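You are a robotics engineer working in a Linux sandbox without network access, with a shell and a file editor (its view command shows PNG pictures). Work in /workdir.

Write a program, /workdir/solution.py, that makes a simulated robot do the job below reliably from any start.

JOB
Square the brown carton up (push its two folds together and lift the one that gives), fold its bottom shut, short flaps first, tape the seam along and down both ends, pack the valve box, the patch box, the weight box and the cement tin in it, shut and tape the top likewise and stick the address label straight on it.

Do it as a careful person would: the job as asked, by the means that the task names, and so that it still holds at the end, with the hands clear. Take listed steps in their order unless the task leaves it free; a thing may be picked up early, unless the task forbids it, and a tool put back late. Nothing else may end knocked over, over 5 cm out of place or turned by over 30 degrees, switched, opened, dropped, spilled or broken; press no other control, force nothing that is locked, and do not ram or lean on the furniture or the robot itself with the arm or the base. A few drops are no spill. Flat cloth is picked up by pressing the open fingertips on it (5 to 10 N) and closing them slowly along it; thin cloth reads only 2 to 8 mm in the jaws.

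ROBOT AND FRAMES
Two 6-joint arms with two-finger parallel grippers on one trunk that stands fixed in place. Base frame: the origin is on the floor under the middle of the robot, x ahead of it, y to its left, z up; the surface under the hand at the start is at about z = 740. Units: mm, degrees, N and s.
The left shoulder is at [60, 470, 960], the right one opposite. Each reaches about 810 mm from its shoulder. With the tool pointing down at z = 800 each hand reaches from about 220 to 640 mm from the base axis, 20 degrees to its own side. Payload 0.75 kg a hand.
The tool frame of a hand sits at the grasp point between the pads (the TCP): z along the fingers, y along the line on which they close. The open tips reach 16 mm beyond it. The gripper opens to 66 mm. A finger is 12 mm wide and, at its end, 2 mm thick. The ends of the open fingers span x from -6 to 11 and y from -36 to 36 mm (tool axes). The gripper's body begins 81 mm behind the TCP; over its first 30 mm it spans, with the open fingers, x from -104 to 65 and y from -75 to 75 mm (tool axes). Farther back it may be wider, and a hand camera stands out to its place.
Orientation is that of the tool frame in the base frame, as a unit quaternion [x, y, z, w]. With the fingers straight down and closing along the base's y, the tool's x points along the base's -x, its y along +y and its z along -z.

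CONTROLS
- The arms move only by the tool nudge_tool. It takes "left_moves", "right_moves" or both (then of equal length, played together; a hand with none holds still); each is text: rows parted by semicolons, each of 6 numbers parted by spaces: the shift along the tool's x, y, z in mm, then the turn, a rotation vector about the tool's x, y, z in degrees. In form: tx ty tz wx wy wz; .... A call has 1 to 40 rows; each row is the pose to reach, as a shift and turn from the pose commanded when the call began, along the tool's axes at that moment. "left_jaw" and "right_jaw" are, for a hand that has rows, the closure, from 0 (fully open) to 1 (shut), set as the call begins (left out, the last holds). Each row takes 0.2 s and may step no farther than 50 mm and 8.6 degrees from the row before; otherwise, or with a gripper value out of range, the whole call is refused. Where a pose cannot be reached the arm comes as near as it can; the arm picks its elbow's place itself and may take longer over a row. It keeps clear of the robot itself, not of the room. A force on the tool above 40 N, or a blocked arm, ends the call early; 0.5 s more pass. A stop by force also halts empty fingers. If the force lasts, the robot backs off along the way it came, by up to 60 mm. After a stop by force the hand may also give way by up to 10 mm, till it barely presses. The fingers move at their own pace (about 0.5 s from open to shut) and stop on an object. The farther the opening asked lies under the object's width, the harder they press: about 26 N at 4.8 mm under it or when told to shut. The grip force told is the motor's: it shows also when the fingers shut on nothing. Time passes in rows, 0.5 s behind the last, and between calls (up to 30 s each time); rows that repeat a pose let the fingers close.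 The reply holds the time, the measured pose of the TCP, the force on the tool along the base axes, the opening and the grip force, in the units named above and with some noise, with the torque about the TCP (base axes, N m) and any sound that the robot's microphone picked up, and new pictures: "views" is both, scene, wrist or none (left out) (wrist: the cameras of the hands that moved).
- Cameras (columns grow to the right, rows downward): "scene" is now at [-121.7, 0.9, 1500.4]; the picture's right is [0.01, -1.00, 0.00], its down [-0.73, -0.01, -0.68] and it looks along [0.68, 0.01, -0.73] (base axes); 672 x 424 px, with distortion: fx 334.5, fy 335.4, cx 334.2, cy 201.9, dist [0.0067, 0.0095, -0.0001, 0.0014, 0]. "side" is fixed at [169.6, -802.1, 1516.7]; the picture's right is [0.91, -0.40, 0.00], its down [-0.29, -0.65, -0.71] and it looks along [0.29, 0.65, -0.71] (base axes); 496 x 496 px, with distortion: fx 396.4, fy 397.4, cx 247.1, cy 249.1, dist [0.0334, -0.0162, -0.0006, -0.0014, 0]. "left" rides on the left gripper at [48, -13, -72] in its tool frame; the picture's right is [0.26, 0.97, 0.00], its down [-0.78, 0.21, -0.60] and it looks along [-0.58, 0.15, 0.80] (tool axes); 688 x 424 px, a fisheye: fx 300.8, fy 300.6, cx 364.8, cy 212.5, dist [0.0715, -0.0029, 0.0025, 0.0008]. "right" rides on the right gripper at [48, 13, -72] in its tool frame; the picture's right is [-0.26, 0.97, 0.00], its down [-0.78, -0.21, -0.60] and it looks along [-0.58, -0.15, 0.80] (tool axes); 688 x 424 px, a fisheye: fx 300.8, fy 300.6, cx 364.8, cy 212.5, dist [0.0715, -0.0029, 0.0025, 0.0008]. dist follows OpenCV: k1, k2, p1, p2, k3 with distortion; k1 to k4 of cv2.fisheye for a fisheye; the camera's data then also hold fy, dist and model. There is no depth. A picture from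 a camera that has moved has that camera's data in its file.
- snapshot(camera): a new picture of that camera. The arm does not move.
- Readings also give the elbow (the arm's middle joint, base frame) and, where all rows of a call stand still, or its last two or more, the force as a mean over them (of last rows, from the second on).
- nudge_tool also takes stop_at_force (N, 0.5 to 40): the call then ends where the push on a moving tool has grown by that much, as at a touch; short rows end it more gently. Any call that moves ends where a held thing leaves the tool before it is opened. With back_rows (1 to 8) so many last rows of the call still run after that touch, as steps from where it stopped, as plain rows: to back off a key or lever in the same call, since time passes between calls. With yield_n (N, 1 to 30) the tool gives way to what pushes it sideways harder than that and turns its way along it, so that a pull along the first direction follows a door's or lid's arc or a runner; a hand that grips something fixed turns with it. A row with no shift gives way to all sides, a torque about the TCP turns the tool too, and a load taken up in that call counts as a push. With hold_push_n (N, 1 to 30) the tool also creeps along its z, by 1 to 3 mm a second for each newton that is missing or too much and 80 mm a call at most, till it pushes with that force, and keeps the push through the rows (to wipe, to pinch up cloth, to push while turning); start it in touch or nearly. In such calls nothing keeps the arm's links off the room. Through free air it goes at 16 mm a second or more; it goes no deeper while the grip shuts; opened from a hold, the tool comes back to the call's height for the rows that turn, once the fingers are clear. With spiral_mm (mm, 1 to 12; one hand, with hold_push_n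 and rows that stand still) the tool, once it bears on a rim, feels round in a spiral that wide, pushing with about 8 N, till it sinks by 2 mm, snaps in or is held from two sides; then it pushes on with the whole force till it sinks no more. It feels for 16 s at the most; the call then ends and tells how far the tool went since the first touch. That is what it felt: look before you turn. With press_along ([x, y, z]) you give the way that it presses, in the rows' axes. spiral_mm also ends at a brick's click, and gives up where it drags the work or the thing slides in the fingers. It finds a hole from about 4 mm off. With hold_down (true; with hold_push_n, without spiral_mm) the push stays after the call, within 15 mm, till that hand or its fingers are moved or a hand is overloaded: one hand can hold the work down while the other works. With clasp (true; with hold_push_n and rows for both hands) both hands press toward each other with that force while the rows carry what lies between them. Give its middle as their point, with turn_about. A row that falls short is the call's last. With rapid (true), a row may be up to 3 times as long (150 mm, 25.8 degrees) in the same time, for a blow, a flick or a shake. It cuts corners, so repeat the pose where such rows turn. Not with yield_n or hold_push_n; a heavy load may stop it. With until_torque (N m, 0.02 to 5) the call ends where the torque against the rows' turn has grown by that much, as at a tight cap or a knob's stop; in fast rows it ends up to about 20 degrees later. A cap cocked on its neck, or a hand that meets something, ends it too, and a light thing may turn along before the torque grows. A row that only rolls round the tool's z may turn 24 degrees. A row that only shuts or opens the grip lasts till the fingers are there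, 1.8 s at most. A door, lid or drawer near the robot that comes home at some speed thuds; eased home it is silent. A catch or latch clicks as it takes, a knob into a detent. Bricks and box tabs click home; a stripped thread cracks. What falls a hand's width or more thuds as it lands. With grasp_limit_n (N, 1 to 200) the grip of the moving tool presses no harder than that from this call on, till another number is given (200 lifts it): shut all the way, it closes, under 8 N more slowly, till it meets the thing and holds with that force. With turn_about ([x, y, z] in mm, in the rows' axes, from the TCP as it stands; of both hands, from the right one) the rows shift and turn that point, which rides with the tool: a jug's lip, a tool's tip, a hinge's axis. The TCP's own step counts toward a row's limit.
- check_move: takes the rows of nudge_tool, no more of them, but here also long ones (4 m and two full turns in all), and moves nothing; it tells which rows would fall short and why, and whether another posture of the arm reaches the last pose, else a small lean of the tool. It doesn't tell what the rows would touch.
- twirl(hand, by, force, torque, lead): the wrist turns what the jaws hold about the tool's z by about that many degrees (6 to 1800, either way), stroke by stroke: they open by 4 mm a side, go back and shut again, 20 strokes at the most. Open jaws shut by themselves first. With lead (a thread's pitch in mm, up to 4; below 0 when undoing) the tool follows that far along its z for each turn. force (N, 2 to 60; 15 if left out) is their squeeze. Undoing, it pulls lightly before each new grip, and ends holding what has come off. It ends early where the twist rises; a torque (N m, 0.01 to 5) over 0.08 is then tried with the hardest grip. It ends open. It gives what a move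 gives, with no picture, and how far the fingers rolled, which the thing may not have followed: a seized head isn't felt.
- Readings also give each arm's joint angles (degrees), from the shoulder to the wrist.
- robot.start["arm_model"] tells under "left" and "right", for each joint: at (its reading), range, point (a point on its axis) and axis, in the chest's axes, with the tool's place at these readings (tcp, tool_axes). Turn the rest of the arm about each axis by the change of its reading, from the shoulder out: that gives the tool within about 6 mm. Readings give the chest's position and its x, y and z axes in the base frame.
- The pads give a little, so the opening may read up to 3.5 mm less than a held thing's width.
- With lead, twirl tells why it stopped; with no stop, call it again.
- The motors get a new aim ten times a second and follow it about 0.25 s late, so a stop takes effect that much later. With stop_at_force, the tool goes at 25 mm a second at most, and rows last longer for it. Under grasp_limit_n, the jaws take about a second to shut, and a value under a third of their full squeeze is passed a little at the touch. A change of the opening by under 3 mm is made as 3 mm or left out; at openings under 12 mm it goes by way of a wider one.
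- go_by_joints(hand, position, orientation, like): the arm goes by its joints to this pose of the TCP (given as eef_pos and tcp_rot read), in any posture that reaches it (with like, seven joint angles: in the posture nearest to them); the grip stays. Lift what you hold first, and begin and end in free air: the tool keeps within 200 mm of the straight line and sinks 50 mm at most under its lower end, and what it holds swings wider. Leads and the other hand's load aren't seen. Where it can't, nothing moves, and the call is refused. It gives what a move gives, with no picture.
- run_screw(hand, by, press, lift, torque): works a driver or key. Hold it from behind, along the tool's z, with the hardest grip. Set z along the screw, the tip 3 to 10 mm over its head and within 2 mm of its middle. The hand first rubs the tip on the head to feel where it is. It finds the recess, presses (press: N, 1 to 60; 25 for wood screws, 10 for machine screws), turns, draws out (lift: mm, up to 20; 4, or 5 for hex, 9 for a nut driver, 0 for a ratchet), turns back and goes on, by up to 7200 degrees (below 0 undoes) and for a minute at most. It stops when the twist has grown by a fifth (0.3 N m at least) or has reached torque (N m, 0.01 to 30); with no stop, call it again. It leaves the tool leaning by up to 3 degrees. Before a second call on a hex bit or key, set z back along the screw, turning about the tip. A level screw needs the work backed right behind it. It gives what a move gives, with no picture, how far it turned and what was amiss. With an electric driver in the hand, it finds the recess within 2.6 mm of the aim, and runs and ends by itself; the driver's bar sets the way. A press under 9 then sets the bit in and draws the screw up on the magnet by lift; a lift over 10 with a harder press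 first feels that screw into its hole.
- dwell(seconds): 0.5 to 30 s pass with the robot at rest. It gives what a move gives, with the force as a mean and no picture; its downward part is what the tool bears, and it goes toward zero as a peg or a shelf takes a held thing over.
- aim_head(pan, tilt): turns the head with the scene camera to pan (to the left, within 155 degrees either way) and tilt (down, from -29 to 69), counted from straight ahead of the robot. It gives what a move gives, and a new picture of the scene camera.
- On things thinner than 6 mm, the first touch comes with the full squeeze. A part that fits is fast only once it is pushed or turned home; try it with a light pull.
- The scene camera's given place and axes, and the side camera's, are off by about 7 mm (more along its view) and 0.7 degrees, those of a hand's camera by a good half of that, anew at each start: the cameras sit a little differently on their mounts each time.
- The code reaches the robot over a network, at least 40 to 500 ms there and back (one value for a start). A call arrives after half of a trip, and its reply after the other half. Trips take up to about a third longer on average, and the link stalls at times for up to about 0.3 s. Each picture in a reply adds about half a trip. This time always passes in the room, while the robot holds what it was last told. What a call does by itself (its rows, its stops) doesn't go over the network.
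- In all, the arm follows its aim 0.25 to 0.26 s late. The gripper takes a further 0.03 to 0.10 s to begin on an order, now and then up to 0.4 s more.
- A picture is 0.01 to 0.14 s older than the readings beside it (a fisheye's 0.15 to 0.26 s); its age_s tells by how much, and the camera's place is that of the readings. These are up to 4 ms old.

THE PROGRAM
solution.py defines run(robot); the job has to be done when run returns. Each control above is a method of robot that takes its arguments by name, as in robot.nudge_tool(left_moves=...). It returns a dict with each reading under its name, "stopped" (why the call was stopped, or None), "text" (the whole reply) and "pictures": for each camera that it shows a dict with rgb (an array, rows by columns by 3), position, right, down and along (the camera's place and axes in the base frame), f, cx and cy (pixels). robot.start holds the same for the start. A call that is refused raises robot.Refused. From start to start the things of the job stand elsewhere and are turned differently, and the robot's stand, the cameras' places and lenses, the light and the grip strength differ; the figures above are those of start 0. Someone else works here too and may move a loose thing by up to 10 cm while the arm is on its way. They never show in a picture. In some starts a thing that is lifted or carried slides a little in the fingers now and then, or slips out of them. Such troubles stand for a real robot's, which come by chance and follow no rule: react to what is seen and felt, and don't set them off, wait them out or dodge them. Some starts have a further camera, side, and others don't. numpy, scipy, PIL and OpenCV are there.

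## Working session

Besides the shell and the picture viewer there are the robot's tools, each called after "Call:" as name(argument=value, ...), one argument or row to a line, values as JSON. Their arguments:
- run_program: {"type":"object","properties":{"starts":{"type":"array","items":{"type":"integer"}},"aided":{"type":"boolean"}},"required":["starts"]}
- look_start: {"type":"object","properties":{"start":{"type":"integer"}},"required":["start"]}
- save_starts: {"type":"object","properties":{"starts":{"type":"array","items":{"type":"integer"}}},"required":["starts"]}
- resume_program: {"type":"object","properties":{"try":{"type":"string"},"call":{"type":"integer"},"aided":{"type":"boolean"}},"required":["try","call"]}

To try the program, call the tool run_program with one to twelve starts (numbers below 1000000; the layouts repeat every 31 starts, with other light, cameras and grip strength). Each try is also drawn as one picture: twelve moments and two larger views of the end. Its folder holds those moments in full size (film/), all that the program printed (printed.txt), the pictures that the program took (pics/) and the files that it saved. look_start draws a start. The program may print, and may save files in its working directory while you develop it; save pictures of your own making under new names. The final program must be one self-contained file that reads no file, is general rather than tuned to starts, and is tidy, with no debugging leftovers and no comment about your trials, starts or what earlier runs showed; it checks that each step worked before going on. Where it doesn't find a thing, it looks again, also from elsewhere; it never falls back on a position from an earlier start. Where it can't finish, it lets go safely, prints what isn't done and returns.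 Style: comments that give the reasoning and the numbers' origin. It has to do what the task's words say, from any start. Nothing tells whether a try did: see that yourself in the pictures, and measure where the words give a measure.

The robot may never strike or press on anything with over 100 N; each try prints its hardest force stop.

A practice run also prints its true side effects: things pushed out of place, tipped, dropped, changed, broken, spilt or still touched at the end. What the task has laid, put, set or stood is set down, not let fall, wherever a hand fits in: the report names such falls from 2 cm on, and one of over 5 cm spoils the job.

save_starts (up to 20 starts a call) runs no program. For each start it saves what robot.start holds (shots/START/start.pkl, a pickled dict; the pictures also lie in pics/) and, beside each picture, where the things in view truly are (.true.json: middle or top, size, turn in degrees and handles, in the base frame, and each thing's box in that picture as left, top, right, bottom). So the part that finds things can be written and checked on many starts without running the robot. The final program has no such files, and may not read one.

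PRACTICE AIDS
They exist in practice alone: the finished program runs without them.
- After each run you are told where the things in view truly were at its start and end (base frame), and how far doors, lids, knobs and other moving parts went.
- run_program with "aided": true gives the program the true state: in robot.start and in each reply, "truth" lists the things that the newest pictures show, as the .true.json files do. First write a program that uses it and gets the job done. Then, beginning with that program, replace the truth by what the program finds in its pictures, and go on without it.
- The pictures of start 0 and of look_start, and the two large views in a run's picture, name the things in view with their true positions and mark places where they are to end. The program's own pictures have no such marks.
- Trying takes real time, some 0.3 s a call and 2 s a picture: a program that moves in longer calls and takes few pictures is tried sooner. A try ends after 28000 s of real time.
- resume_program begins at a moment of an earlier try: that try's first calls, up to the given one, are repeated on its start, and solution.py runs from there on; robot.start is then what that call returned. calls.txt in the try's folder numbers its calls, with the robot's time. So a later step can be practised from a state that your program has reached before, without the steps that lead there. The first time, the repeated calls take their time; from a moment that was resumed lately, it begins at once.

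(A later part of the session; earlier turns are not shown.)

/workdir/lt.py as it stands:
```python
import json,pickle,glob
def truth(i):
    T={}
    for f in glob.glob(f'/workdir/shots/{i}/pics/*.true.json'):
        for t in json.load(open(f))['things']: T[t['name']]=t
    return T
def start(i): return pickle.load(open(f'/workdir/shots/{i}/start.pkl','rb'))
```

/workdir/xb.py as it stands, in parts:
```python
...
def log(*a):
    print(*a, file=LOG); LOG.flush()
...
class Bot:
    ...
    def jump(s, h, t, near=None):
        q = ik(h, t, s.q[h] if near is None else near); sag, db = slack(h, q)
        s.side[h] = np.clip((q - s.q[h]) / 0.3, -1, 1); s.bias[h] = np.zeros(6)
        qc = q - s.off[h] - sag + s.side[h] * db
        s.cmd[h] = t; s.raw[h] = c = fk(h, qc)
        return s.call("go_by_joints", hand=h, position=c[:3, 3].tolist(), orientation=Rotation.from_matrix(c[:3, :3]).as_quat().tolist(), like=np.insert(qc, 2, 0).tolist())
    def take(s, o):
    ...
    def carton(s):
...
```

View /workdir/v/a.png

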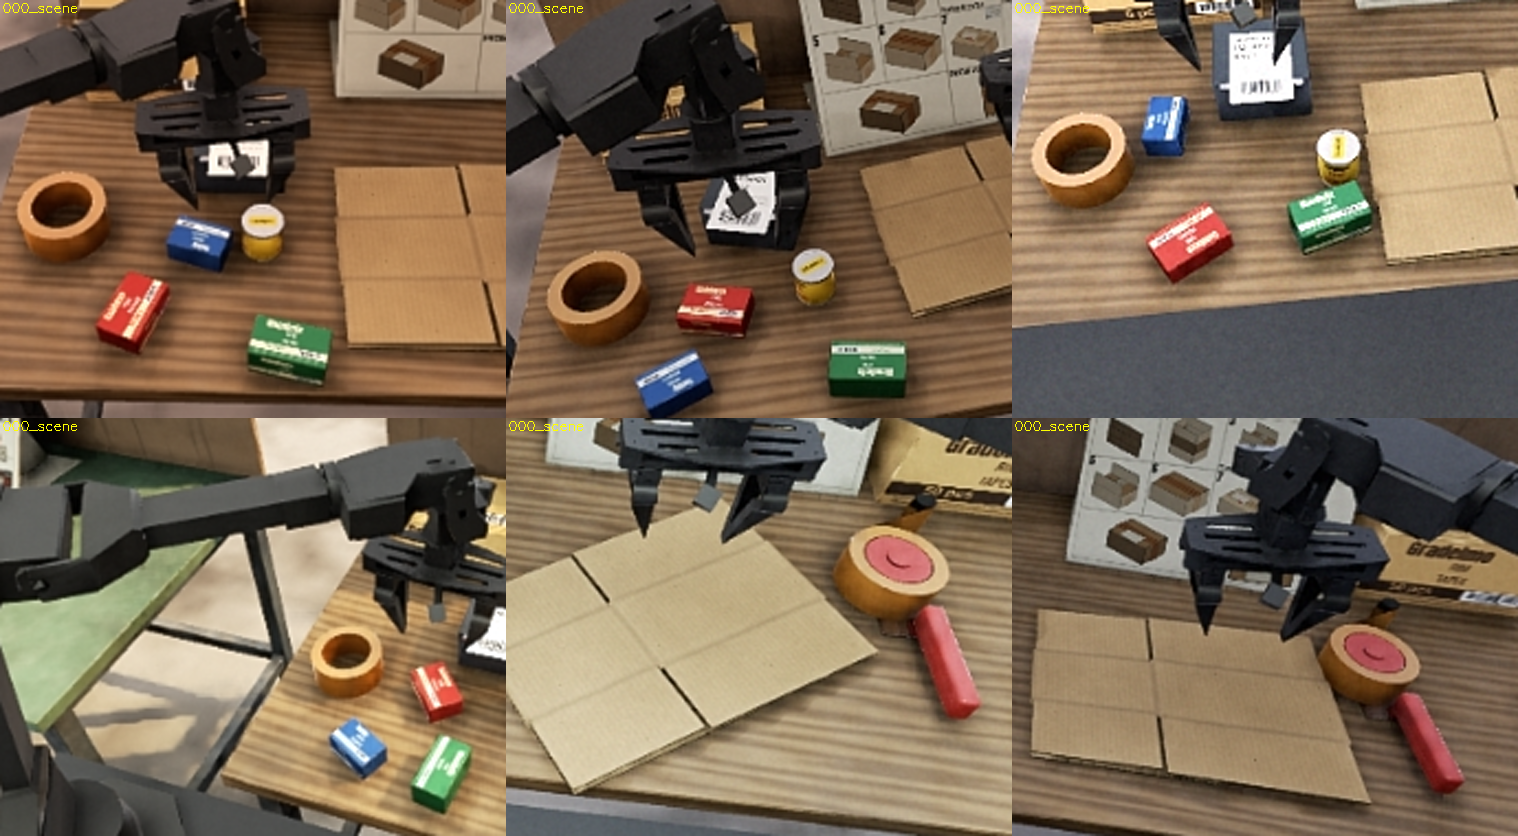

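```bash
mkdir -p /workdir/src && cd /workdir/src && cat > a_geometry.py <<'EOF'
import itertools
import math

import cv2
import numpy as np
from scipy import ndimage
from scipy.optimize import least_squares
from scipy.spatial.transform import Rotation

L, R = "left", "right"
X, Y, Z = np.eye(3)
TABLE = 740.0


class Trouble(Exception):
    """A step did not do what it should."""


# ---------------------------------------------------------------- geometry (mm, degrees, 4 x 4 poses)

def vec(*a):
    return np.array(a, float)


def norm(v):
    return float(np.linalg.norm(v))


def unit(v):
    return np.asarray(v, float) / norm(v)


def sin(deg):
    return math.sin(math.radians(deg))


def cos(deg):
    return math.cos(math.radians(deg))


def wrap(a, period=360.0):
    return (a + period / 2) % period - period / 2


def rot(axis, deg):
    x, y, z = unit(axis)
    c, s = cos(deg), sin(deg)
    k = 1 - c
    return np.array([[c + x * x * k, x * y * k - z * s, x * z * k + y * s],
                     [x * y * k + z * s, c + y * y * k, y * z * k - x * s],
                     [x * z * k - y * s, y * z * k + x * s, c + z * z * k]])


def rotv(v):
    return rot(v, norm(v)) if norm(v) > 1e-9 else np.eye(3)


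def logr(m):
    return np.degrees(Rotation.from_matrix(m).as_rotvec())


def pose(p=(0, 0, 0), r=None):
    t = np.eye(4)
    t[:3, 3] = p
    if r is not None:
        t[:3, :3] = r
    return t


def level(x, y, yaw, z=TABLE):
    return pose((x, y, z), rot(Z, yaw))


def yaw_of(t):
    return math.degrees(math.atan2(t[1, 0], t[0, 0]))


def inv(t):
    return pose(-t[:3, :3].T @ t[:3, 3], t[:3, :3].T)


def at(t, p):
    return np.asarray(p, float) @ t[:3, :3].T + t[:3, 3]


def shifted(t, d):
    return pose(t[:3, 3] + d, t[:3, :3])


def backed(t, mm):
    """The tool drawn back along its own axis."""
    return shifted(t, -mm * t[:3, 2])


def axes(z, y=None, x=None):
    """The turn whose z is given and whose y (or x) lies as near to the given one as it can."""
    z = unit(z)
    y = np.cross(z, x) if y is None else y
    y = unit(y - z * np.dot(y, z))
    return np.column_stack([np.cross(y, z), y, z])


def lean(deg, way):
    """Straight down, leant by deg toward the level direction way."""
    return -Z * cos(deg) + unit(way) * sin(deg)


def blend(a, b, s):
    return pose(a[:3, 3] * (1 - s) + b[:3, 3] * s, a[:3, :3] @ rotv(s * logr(a[:3, :3].T @ b[:3, :3])))


def gap(a, b):
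    turn = math.degrees(math.acos(min(1.0, max(-1.0, (np.sum(a[:3, :3] * b[:3, :3]) - 1) / 2))))
    return norm(a[:3, 3] - b[:3, 3]), turn


def between(a, b, mm=30, deg=6):
    """Poses after a up to b, in steps no longer than mm and deg."""
    d, r = gap(a, b)
    n = max(1, math.ceil(max(d / mm, r / deg) - 1e-6))
    return [blend(a, b, (k + 1) / n) for k in range(n)]


def chain(poses, mm=30, deg=6):
    return [poses[0]] + [t for a, b in zip(poses, poses[1:]) for t in between(a, b, mm, deg)]


def grid(*ranges):
    return np.array(list(itertools.product(*ranges)), float)


def block(xs, ys, zs):
    return grid(xs, ys, zs)


def ring(x, y, radius, heights, n=16):
    return np.array([(x + radius * cos(360 * k / n), y + radius * sin(360 * k / n), z) for z in heights for k in range(n)])


# ---------------------------------------------------------------- the arm
# Link lengths and joint ranges are those of robot.start["arm_model"]; the third of its seven joints is fixed.

SHOULDER = {L: vec(60, 470, 960), R: vec(60, -470, 960)}
MIRROR = {L: -1.0, R: 1.0}
UPPER_ARM, FOREARM, WRIST = vec(59.55, 0, 300), 300.0, 199.7
Q_LO, Q_HI = vec(-175, -104, 2, -175, -105, -175), vec(175, 70, 178, 175, 126, 175)
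# What each joint's reading lacks of its true angle; the calibration fills this in.
ZERO = {L: np.zeros(6), R: np.zeros(6)}


def links(hand, q):
    """Elbow, wrist and tool pose."""
    m = MIRROR[hand]
    r2 = rot(Z, m * q[0]) @ rot(Y, q[1])
    r3 = r2 @ rot(Y, q[2])
    elbow = SHOULDER[hand] + r2 @ UPPER_ARM
    wrist = elbow + r3[:, 2] * FOREARM
    r6 = r3 @ rot(Z, m * q[3]) @ rot(Y, q[4]) @ rot(Z, m * q[5])
    return elbow, wrist, pose(wrist + r6[:, 2] * WRIST, r6)


def fk(hand, q):
    return links(hand, q)[2]


def slack_of_joints(hand, q):
    """Degrees left to the nearest end of a joint's range. A nearly straight elbow counts as an end too."""
    return min(np.min(q - Q_LO - ZERO[hand]), np.min(Q_HI + ZERO[hand] - q), q[2] - 18)


def postures(hand, t):
    """The sets of joint angles (elbow up, wrist bent either way) that put the tool at t."""
    m = MIRROR[hand]
    w = t[:3, 3] - WRIST * t[:3, 2] - SHOULDER[hand]
    upper = norm(UPPER_ARM)
    c = (w @ w - upper ** 2 - FOREARM ** 2) / (2 * upper * FOREARM)
    if abs(c) > 1:
        return []
    bend, knee = math.acos(c), math.atan2(UPPER_ARM[0], UPPER_ARM[2])
    q1 = math.degrees(math.atan2(w[1], w[0]))
    q2 = math.degrees(math.atan2(math.hypot(w[0], w[1]), w[2]) - knee
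                      - math.atan2(FOREARM * math.sin(bend), upper + FOREARM * math.cos(bend)))
    q3 = math.degrees(bend + knee)
    r = (rot(Z, q1) @ rot(Y, q2 + q3)).T @ t[:3, :3]
    found = []
    for s in (1, -1):
        q5 = s * math.degrees(math.acos(min(1.0, max(-1.0, r[2, 2]))))
        q4 = math.degrees(math.atan2(s * r[1, 2], s * r[0, 2]))
        q6 = math.degrees(math.atan2(s * r[2, 1], -s * r[2, 0]))
        found.append(vec(m * q1, q2, q3, m * q4, q5, m * q6))
    return [q for q in found if slack_of_joints(hand, q) > -4]


def ik(hand, t, near):
    return min(postures(hand, t), key=lambda q: np.abs(q - near)[3:].sum(), default=None)


def follow(hand, poses, q):
    """Joint angles along the poses from q on, or None where the arm would have to jump."""
    path = []
    for t in poses:
        before, q = q, ik(hand, t, q)
        if q is None or np.abs(q - before).max() > 45:
            return None
        path.append(q)
    return path


def ways(hand, poses):
    """(joint slack, first joint angles) for each posture that carries through all the poses."""
    poses = chain(poses, 50, 8)
    paths = filter(None, (follow(hand, poses, q) for q in postures(hand, poses[0])))
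    # Within 10 degrees of a straight wrist, small turns of the tool swing the forearm's roll about.
    return [(min(min(slack_of_joints(hand, q), abs(q[4]) - 6) for q in path), path[0]) for path in paths]


def ease(hand, poses):
    """The joint slack of the best way through the poses; below 0, there is none."""
    return max((slack for slack, _ in ways(hand, poses)), default=-99.0)
EOF
cat > b_view.py <<'EOF'


# ---------------------------------------------------------------- pictures

# Colours are taken as (log R/G, log G/B, mean log): the first two hardly change with light and shade.
# The bench's wood is at this place when grey is at (0, 0); each camera's colour cast is reckoned from it.
WOOD = vec(0.20, 0.31)


class View:
    """One picture with its camera's model."""

    def __init__(self, picture):
        self.rgb = picture["rgb"]
        u, _, vt = np.linalg.svd(np.column_stack([picture["right"], picture["down"], picture["along"]]))
        self.pose = pose(picture["position"], u @ vt)
        self.f = vec(picture["f"], picture.get("fy", picture["f"]))
        self.c = vec(picture["cx"], picture["cy"])
        self.k = np.array(picture.get("dist", np.zeros(5)), float)
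        self.fisheye = picture.get("model") == "fisheye"
        r, g, b = np.moveaxis(np.log(self.rgb.astype(np.float32) + 4), 2, 0)
        self.tone = np.dstack([r - g, g - b, (r + g + b) / 3])

    @property
    def eye(self):
        return self.pose[:3, 3]

    def _bend(self, a):
        k = self.k
        return a * (1 + k[0] * a ** 2 + k[1] * a ** 4 + k[2] * a ** 6 + k[3] * a ** 8)

    def _warp(self, x, y):
        k = self.k
        r2 = np.minimum(x * x + y * y, 4.0)
        g = 1 + r2 * (k[0] + r2 * (k[1] + r2 * k[4]))
        return (x * g + 2 * k[2] * x * y + k[3] * (r2 + 2 * x * x),
                y * g + k[2] * (r2 + 2 * y * y) + 2 * k[3] * x * y)

    def pixel(self, points):
        x, y, z = np.moveaxis(at(inv(self.pose), points), -1, 0)
        if self.fisheye:
            r = np.hypot(x, y) + 1e-9
            g = self._bend(np.minimum(np.arctan2(r, z), 1.7)) / r
            u, v = x * g, y * g
        else:
            z = np.maximum(z, 1.0)
            u, v = self._warp(x / z, y / z)
        return np.stack([u, v], -1) * self.f + self.c

    def ray(self, pixels):
        u, v = np.moveaxis((np.asarray(pixels, float) - self.c) / self.f, -1, 0)
        if self.fisheye:
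            a = r = np.hypot(u, v) + 1e-9
            for _ in range(12):
                a = a - 0.8 * (self._bend(a) - r)
            d = np.stack([u / r * np.sin(a), v / r * np.sin(a), np.cos(a)], -1)
        else:
            x, y = u, v
            for _ in range(8):
                a, b = self._warp(x, y)
                x, y = x + u - a, y + v - b
            d = np.stack([x, y, np.ones_like(x)], -1)
            d /= np.linalg.norm(d, axis=-1, keepdims=True)
        return d @ self.pose[:3, :3].T

    def at_height(self, pixels, z):
        d = self.ray(pixels)
        return self.eye + d * ((z - self.eye[2]) / np.minimum(d[..., 2], -1e-3))[..., None]

    def holds(self, pixels, margin=2):
        return np.all((pixels > margin) & (pixels < vec(*self.rgb.shape[1::-1]) - 1 - margin), -1)

    def read(self, pixels, image=None):
        image = self.tone if image is None else image
        rows = pixels.reshape(-1, pixels.shape[-2], 2).astype(np.float32)
        values = cv2.remap(image, rows[..., 0], rows[..., 1], cv2.INTER_LINEAR, borderMode=cv2.BORDER_REPLICATE)
        return values.reshape(pixels.shape[:-1] + image.shape[2:])


def colour_cast(views):
    """What a camera adds to the tones, from the warm part of what it shows of the bench."""
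    bench = grid(range(310, 620, 6), range(-700, 330, 6), [TABLE])
    tones = np.vstack([v.read(p[v.holds(p)]) for v in views for p in [v.pixel(bench)] if v.holds(p).any()])
    wood = tones[tones[:, :2].sum(1) > 0.25]
    return (np.median(wood, 0) - vec(*WOOD, 0)).astype(np.float32)


def colour_mask(view, name):
    """Bounds between the printed colours and the wood, which lie 0.3 or more apart in tone."""
    u, v, light = np.moveaxis(cv2.GaussianBlur(view.tone, (0, 0), 0.6), 2, 0)
    return {"green": lambda: (u < -0.15) & (v > -0.02),
            "blue": lambda: (v < -0.2) & (u < -0.08) & (light > -1.6),
            "red": lambda: (u > 0.36) & (v < 0.02 + 0.45 * u - 0.1 * u * u),
            "yellow": lambda: (v > 0.62) & (u < 0.04 + 0.25 * v),
            "white": lambda: (light > 0.1) & (np.abs(u) < 0.13) & (v < 0.16) & (v > -0.2),
            "wood": lambda: (np.abs(u - WOOD[0]) < 0.12) & (np.abs(v - WOOD[1]) < 0.17) & (light > -1.1)}[name]()


def blobs(view, name, bridge):
    """Outlines (pixels) of the patches of a colour; parts under bridge pixels apart, as by print, count as one."""
    mask = cv2.morphologyEx(colour_mask(view, name).astype(np.uint8), cv2.MORPH_OPEN, np.ones((2, 2), np.uint8))
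    mask &= colour_mask(view, name)
    disc = cv2.getStructuringElement(cv2.MORPH_ELLIPSE, (bridge | 1, bridge | 1))
    count, groups = cv2.connectedComponents(cv2.dilate(mask, disc))
    groups *= mask
    found = [np.argwhere(groups == k)[:, ::-1] for k in np.flatnonzero(np.bincount(groups.ravel(), minlength=count) > 25) if k]
    return [cv2.convexHull(p.astype(np.int32))[:, 0].astype(float) for p in found]


def fit_outline(view, outline, shape, guesses, spread):
    """Fits a convex shape to a patch: in each of 24 directions both must reach equally far.

    shape(x) gives the shape's corners. Returns x and the mean miss in mm."""
    rays = view.ray(outline)
    frame = axes(rays.mean(0), view.pose[:3, 1])
    compass = ring(0, 0, 1, [0], 24)[:, :2].T

    def reach(directions):
        p = directions @ frame
        return (p[:, :2] / p[:, 2:] @ compass).max(0)

    seen = reach(rays) + 0.5 / view.f[0]
    far = norm(shape(guesses[0]).mean(0) - view.eye)
    blur = max(1.0, 0.6 * far / view.f[0])

    def fit(x0):
        def misses(x):
            return np.r_[far * (reach(shape(x) - view.eye) - seen), (x - x0) / spread]
        result = least_squares(misses, x0, loss="soft_l1", f_scale=blur, max_nfev=30)
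        return result.x, float(np.abs(result.fun[:24]).mean())

    return min((fit(np.array(x0, float)) for x0 in guesses), key=lambda f: f[1])


# ---------------------------------------------------------------- models of flat panels, fitted by their edges

def dots(lines, counts):
    """Points spread along lines (n x 2 x 3), and the lines' directions there."""
    which = np.repeat(np.arange(len(lines)), counts)
    share = np.concatenate([(np.arange(n) + 1.0) / (n + 1) for n in counts])[:, None]
    run = (lines[:, 1] - lines[:, 0])[which]
    return lines[which, 0] + share * run, run / np.linalg.norm(run, axis=1, keepdims=True)


def dot_counts(lines, step):
    return np.maximum(2, np.linalg.norm(lines[:, 1] - lines[:, 0], axis=1) // step).astype(int)


def unhidden(eye, points, panels):
    """Which points no panel (a parallelogram of four corners) hides. A panel doesn't hide what lies on it."""
    free = np.ones(len(points), bool)
    sight = points - eye
    far = np.linalg.norm(sight, axis=1)
    for corner, a, _, b in panels:
        frame = np.linalg.inv(np.column_stack([a - corner, b - corner, unit(np.cross(a - corner, b - corner))]))
        e, d = frame @ (eye - corner), sight @ frame.T
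        s = -e[2] / np.where(np.abs(d[:, 2]) < 1e-9, 1e-9, d[:, 2])
        hit = e[:2] + s[:, None] * d[:, :2]
        free &= ~((s > 0) & ((1 - s) * far > 6) & np.all((hit > 0) & (hit < 1), 1))
    return free


# Card against wood differs little in hue and card against card not at all, so hue counts double and light counts.
EDGE_WEIGHTS = np.float32([2.5, 1.5, 1.0])


def is_robot(tones):
    """The arms are dark and grey."""
    return (tones[..., 2] < -0.35) & (tones[..., 0] + tones[..., 1] < 0.2)


def across(view, points, along):
    pixels = view.pixel(points)
    d = view.pixel(points + along) - pixels
    d /= np.linalg.norm(d, axis=1, keepdims=True) + 1e-9
    return pixels, d, d[:, ::-1] * (-1, 1)


def edge_marks(view, pixels, tangent, normal, span):
    """Across each point: where the tone changes fastest (pixels off), and how much each such place counts."""
    steps = np.arange(-span - 3, span + 3.1)
    spots = (pixels[:, None, None] + steps[None, :, None, None] * normal[:, None, None]
             + vec(-2, -1, 0, 1, 2)[None, None, :, None] * tangent[:, None, None])
    tones = view.read(spots.reshape(len(pixels), -1, 2)).reshape(len(pixels), len(steps), 5, 3).mean(2)
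    slope = np.linalg.norm(ndimage.gaussian_filter1d(tones, 0.8, 1, order=1) * EDGE_WEIGHTS, axis=2)
    before, here, after = slope[:, 2:-4], slope[:, 3:-3], slope[:, 4:-2]
    peak = (here >= before) & (here > after)
    offsets = steps[3:-3] + np.clip((after - before) / (2 * (2 * here - before - after) + 1e-6), -0.5, 0.5)
    hidden = is_robot(tones[:, :-6]) & is_robot(tones[:, 6:])
    return offsets, peak * ~hidden * here ** 2 / (here ** 2 + 0.06 ** 2), ~hidden[:, span]


def fit_edges(views, model, x0, spread, spans=(8, 4, 2)):
    """Moves a model onto the edges in the pictures. model(x) gives its lines and its panels.

    Every edge near a model point pulls, in a window that narrows, so that wood grain and print are outvoted.
    Returns x and how well the visible points lie on edges (0 to 1)."""
    x0, spread = np.array(x0, float), np.array(spread, float)
    x, counts, support = x0.copy(), dot_counts(model(x0)[0], 7), 0.0
    for span in spans:
        lines, panels = model(x)
        points, along = dots(lines, counts)
        moved = [dots(model(x + 0.1 * e)[0], counts)[0] for e in np.eye(len(x))]
        slopes, offsets, weights = [], [], []
        for view in views:
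            pixels, tangent, normal = across(view, points, along)
            use = np.flatnonzero(unhidden(view.eye, points, panels) & view.holds(pixels, 4))
            if len(use):
                off, weight, free = edge_marks(view, pixels[use], tangent[use], normal[use], span)
                slope = np.column_stack([np.sum((view.pixel(m) - pixels) * normal, 1) / 0.1 for m in moved])
                slopes.append(slope[use][free])
                offsets.append(off[free])
                weights.append(weight[free])
        if sum(map(len, slopes)) < 15:
            return x, 0.0
        slopes, offsets, weights = np.vstack(slopes), np.vstack(offsets), np.vstack(weights)
        step = np.zeros(len(x))
        for width in np.geomspace(span / 2, max(0.8, span / 5), 10):
            pull = weights * np.exp(-0.5 * ((offsets - (slopes @ step)[:, None]) / width) ** 2)
            share = pull / (pull.sum(1, keepdims=True) + 0.25)
            # Neighbouring points see the same edge, so four of them count as one against the first guess.
            firm, aim = share.sum(1) / (4 * width ** 2), (share * offsets).sum(1) / (4 * width ** 2)
            step = np.linalg.solve((slopes.T * firm) @ slopes + np.diag(spread ** -2),
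                                   slopes.T @ aim + (x0 - x) / spread ** 2)
        x, support = x + step, float(pull.max(1).mean())
    return x, support


def edge_maps(view):
    """For eight directions, how strong an edge runs that way near each pixel; and how rough the picture is there."""
    tone = cv2.GaussianBlur(view.tone, (0, 0), 1.0) * EDGE_WEIGHTS
    gx, gy = cv2.Sobel(tone, -1, 1, 0) / 8, cv2.Sobel(tone, -1, 0, 1) / 8
    maps = []
    for k in range(8):
        c, s = cos(22.5 * k), sin(22.5 * k)
        net = np.linalg.norm(c * gx + s * gy, axis=2) - np.linalg.norm(c * gy - s * gx, axis=2)
        net = np.maximum(net, 0) ** 2
        maps.append(cv2.GaussianBlur(net / (net + 0.05 ** 2), (0, 0), 1.2))
    rough = cv2.GaussianBlur(np.hypot(gx[..., 2], gy[..., 2]), (0, 0), 1.5)
    warm = view.tone[..., 0] + view.tone[..., 1]
    rough = np.where(is_robot(view.tone), 0.5, np.maximum(rough / (rough + 0.015), warm < 0.2))
    return np.array(maps), rough


def search_edges(view, model, x0, reach, turn, keep=3):
    """The best rough places (x, y and yaw, the first three of x) of a plain brown model: edges on its lines,
    and no texture on its panels."""
    maps, rough = edge_maps(view)
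    limit = np.array(rough.shape[::-1]) - 1
    shifts = grid(np.arange(-reach[0], reach[0] + 1, 6), np.arange(-reach[1], reach[1] + 1, 6), [0])
    found = []
    for yaw in np.arange(-turn, turn + 1, 3):
        x = np.array(x0, float)
        x[2] += yaw
        lines, panels = model(x)
        points, along = dots(lines, dot_counts(lines, 22))
        use = unhidden(view.eye, points, panels)
        normal = across(view, points[use], along[use])[2]
        way = np.round(np.degrees(np.arctan2(normal[:, 1], normal[:, 0])) / 22.5).astype(int) % 8
        inner = np.array([c + i * (a - c) + j * (b - c) for c, a, _, b in panels for i in (0.15, 0.5, 0.85) for j in (0.2, 0.8)])
        inner = inner[unhidden(view.eye, inner, panels)]
        u, v = np.moveaxis(np.clip(view.pixel(shifts[:, None] + np.vstack([points[use], inner])) + 0.5, 0, limit).astype(int), 2, 0)
        n = len(way)
        score = maps[way, v[:, :n], u[:, :n]].mean(1) - 0.6 * rough[v[:, n:], u[:, n:]].mean(1)
        for k in np.argsort(-score)[:20]:
            found.append((score[k], np.r_[x[:2] + shifts[k, :2], x[2:]]))
    best = []
    for _, x in sorted(found, key=lambda f: -f[0]):
        if len(best) < keep and all(norm((x - other)[:3] * (1, 1, 2)) > 13 for other in best):
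            best.append(x)
    return best
EOF
cat > d_things.py <<'EOF'


# ---------------------------------------------------------------- the things
# Sizes were measured on the things themselves. The carton's walls are 240 x 170 inside and 3.5 thick.

HALF_LONG, HALF_SHORT, FLAP = 122.0, 87.0, 85.0     # to the middle of the card
SHORT_DROP = 4.0                                    # the short flaps are hinged this much nearer the middle
ON_FLAPS, ON_BOTTOM = 187.0, 103.0                  # height of the upper long hinges, upside down and upright
FLAT_LONG, FLAT_HALF = 411.0, 136.0


def outline_of(panel):
    return [(panel[k], panel[(k + 1) % 4]) for k in range(4)]


def flat_model(x):
    """The flat carton. x: the middle of its left fold and its yaw; the carton lies toward that frame's -y."""
    frame = level(*x[:3], TABLE + 9)
    top = np.array([(-FLAT_HALF, 0, -3), (FLAT_HALF, 0, -3), (FLAT_HALF, -FLAT_LONG, 2), (-FLAT_HALF, -FLAT_LONG, 2)])
    slots = [((s * 52, -170, 3), (s * FLAT_HALF, -170, 3)) for s in (1, -1)]
    return at(frame, np.array(outline_of(top) + slots)), at(frame, top[None])


def tube(frame, depth, skew, flaps):
    """Lines and panels of the opened carton. The frame is in the middle of one opening, with y along the seam and
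    z out of the carton. flaps: how far the flaps at +y, -y, +x and -x are folded in; skew: degrees off square."""
    wide = (HALF_SHORT + 1) * vec(cos(skew), sin(skew), 0)
    long = (HALF_LONG + 1) * Y
    lines, panels = [], []
    for out, along, drop, angle in zip((long, -long, wide, -wide), (wide, wide, long, long), (SHORT_DROP, SHORT_DROP, 0, 0), flaps):
        inward = -unit(out - along * (out @ along) / (along @ along))
        hinge, foot, side = out - drop * Z, out - (depth - drop * (depth > 150)) * Z, along - 3 * unit(along)
        tip = hinge + FLAP * (Z * cos(angle) + inward * sin(angle))
        panels += [(foot - along, foot + along, hinge + along, hinge - along), (hinge - side, hinge + side, tip + side, tip - side)]
        lines += [(foot - along, foot + along)] + outline_of(panels[-1])
    lines += [(i * long + j * wide - depth * Z, i * long + j * wide) for i in (1, -1) for j in (1, -1)]
    return at(frame, np.array(lines)), at(frame, np.array(panels))


def standing_model(height):
    """x: place and yaw, skew, and the four upper flaps."""
    return lambda x: tube(level(*x[:3], TABLE + height), height, x[3], x[4:])


def lying_frame(x):
    """The frame of the opening that faces the robot, for a carton on its side. x: place, yaw and skew."""
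    return level(*x[:3], TABLE + 2 + HALF_SHORT * cos(x[3])) @ pose(-51 * X, rot(Y, -90))


def lying_model(x):
    return tube(lying_frame(x), ON_FLAPS, x[3], (0, 0, 0, 0))
EOF
cd .. && cat > t0.py <<'EOF'
import json,glob,pickle,os,sys,time
for f in sorted(glob.glob('/workdir/src/*.py')): exec(compile(open(f).read(),f,'exec'))
from lt import truth
np.set_printoptions(precision=1,suppress=True,linewidth=200)
def load(f,cast=True):
    f=f[:-4] if f.endswith('.png') else f
    d=json.load(open(f+'.json')); d['rgb']=cv2.imread(f+'.png')[:,:,::-1].copy(); v=View(d)
    if cast: v.tone-=colour_cast([v])
    return v
def draw(v,lines,panels=(),im=None,col=(0,255,255),s=1):
    im=cv2.resize(v.rgb[:,:,::-1],None,fx=s,fy=s,interpolation=cv2.INTER_CUBIC) if im is None else im
    p,_=dots(np.array(lines),dot_counts(np.array(lines),7)); p=p[unhidden(v.eye,p,panels)]
    for u in (v.pixel(p)+0.5)*s:
        if 0<=u[0]<im.shape[1] and 0<=u[1]<im.shape[0]: im[int(u[1]),int(u[0])]=col
    return im
def save(ims,name='a',cols=None):
    cols=cols or len(ims); ims=list(ims)
    h=max(i.shape[0] for i in ims); w=max(i.shape[1] for i in ims)
    ims=[cv2.copyMakeBorder(i,0,h-i.shape[0],0,w-i.shape[1],0) for i in ims]
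    while len(ims)%cols: ims.append(np.zeros((h,w,3),np.uint8))
    cv2.imwrite(f'/workdir/v/{name}.png',np.vstack([np.hstack(ims[k:k+cols]) for k in range(0,len(ims),cols)]))
def crop(v,im,c,w=130,h=80,s=1):
    u=(v.pixel(np.array(c,float))*s).astype(int); w*=s; h*=s
    return cv2.copyMakeBorder(im,h,h,w,w,0)[max(0,u[1]):u[1]+2*h,max(0,u[0]):u[0]+2*w]
EOF
cat > t1.py <<'EOF'
exec(open('t0.py').read())
ims=[]
for n in range(31):
    v=load(f'shots/{n}/pics/000_scene'); T=truth(n); t0=time.time()
    c=search_edges(v,flat_model,(450,-20,0),(140,180),36)
    fits=[fit_edges([v],flat_model,x,(8,8,3),(4,2,2)) for x in c]
    x,s=max(fits,key=lambda f:f[1])
    t=T.get('brown carton'); e=''
    if t: F=level(*t['centre'][:2],t['yaw']+90)@pose((0,121,0)); e=np.r_[x[:2]-F[:2,3],x[2]-yaw_of(F)]
    print(n,x,'%.2f'%s,e,np.array([f[1] for f in fits])*100,'%.1fs'%(time.time()-t0))
    ims.append(crop(v,draw(v,*flat_model(x)),at(level(*x),(0,-205,0))))
save(ims,'a',6)
EOF
python3 t1.py
```

```text
0 [ 436.2 -103.9   -0.8] 0.66 [-3.8 -9.9 -0.8] [64.8 66.  64.4] 0.4s
1 [429.5 -86.9  15.3] 0.52 [ 18.8 -11.8   0.3] [52.4 44.9 43.1] 0.4s
2 [431.2 -40.9   9.3] 0.62  [62.4 61.6 61.6] 0.4s
3 [392.1 -33.6   9.7] 0.68 [  0.1 -22.8  -0.3] [67.6 67.  66.9] 0.4s
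4 [429.  -93.6  21.8] 0.65 [ 3.3 24.2 -0.2] [57.  59.7 64.7] 0.4s
5 [437.3  32.8   1.1] 0.57 [-2.7 26.8  1.1] [56.  56.5 57.5] 0.4s
6 [410.6 -31.1   6.8] 0.74 [-1.7 -5.2 -0.2] [73.3 74.2 72.4] 0.4s
7 [352.9 -36.8  32.6] 0.71 [2.  2.5 0.6] [68.9 71.4 70.7] 0.4s
8 [375.5 113.4  -0.2] 0.62 [-17.5   5.4  -0.2] [59.7 62.1 50.5] 0.3s
9 [ 528.  -102.9    5.1] 0.74  [73.9 73.  74.3] 0.4s
10 [499.6  56.2  -0.2] 0.63 [ 9.6  0.2 -0.2] [62.7 63.1 62.6] 0.3s
11 [451.3 -92.3  -1.3] 0.69 [11.3  1.7 -1.3] [67.3 65.3 68.8] 0.4s
12 [454.6   9.1  -1.3] 0.67 [14.6  3.1 -1.3] [66.6 67.4 65.8] 0.4s
13 [411.6 -23.7  16.4] 0.59 [-19.    0.    0.4] [55.3 59.2 54.8] 0.4s
14 [ 498.8 -130.3  -27.6] 0.68 [-30.9  -6.1   1.4] [67.8 64.4 67.7] 0.3s
15 [449.2 -44.4   0.1] 0.68 [ 9.2 -0.4  0.1] [67.4 67.  67.9] 0.3s
16 [487.6 -40.3   0.1] 0.74  [72.3 71.9 74.5] 0.3s
17 [388.1 -86.1   0. ] 0.68 [-1.9  7.9  0. ] [67.4 67.6 67.7] 0.4s
18 [356.4 -50.1   2.9] 0.58 [  4.7 -11.   -0.1] [58.2 58.4 58.1] 0.4s
19 [383.5 -46.4   4. ] 0.59 [11.1 10.1 -1. ] [58.  58.7 53.5] 0.4s
20 [435.4 -15.4  -8.7] 0.52 [22.6 -6.2 -0.7] [51.9 51.5 52.4] 0.4s
21 [528.3 -72.3  -1.6] 0.62 [ 9.1 -7.3  0.4] [62.5 62.3 62.3] 0.4s
22 [ 472.1 -154.1   -7. ] 0.72 [-9.6 -5.2  0. ] [70.8 69.6 71.8] 0.4s
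23 [ 535.8 -104.4  -13.5] 0.65  [64.8 65.5 64. ] 0.3s
24 [471.1 -54.9  -2.7] 0.69  [68.9 66.4 69.5] 0.4s
25 [416.6  12.9   7.2] 0.70 [14.4  4.1 -0.8] [69.  69.5 67.7] 0.4s
26 [470.7 -45.3 -15. ] 0.67 [ 3.4 -4.7 -1. ] [67.1 65.4 67. ] 0.4s
27 [462.8 -80.8 -13.2] 0.61 [ 8.6  0.3 -0.2] [60.8 61.2 59.9] 0.4s
28 [452.4 -74.4  -0.6] 0.70 [12.4 19.6 -0.6] [69.3 69.  69.6] 0.4s
29 [538.2 -21.6  -0.1] 0.69  [68.7 68.3 69.2] 0.3s
30 [415.5  12.5   2.5] 0.72 [-2.3 12.6  0.5] [70.6 72.1 61.2] 0.3s
```

```bash
cd /workdir && ls && wc -l src/*
```

```text
an1.py
an10.py
an11.py
an2.py
an3.py
an4.py
an5.py
an6.py
an7.py
an8.py
an9.py
base.py
calib.py
cam.py
cur
dev.py
dry.py
exp0.py
exp1.py
exp10.py
exp11.py
exp12.py
exp13.py
exp14.py
exp15.py
exp16.py
exp17.py
exp18.py
exp19.py
exp2.py
exp20.py
exp21.py
exp22.py
exp23.py
exp24.py
exp25.py
exp26.py
exp27.py
exp3.py
exp4.py
exp5.py
exp6.py
exp7.py
exp8.py
exp9.py
feas.py
kin.py
last.sh
lay.py
log.txt
lt.py
mk.py
mont.py
pics
runs
s1.py
s2.py
shots
solution.py
src
start0
t0.py
t1.py
v
xb.py
  219 src/a_geometry.py
  271 src/b_view.py
   51 src/d_things.py
  541 total
```

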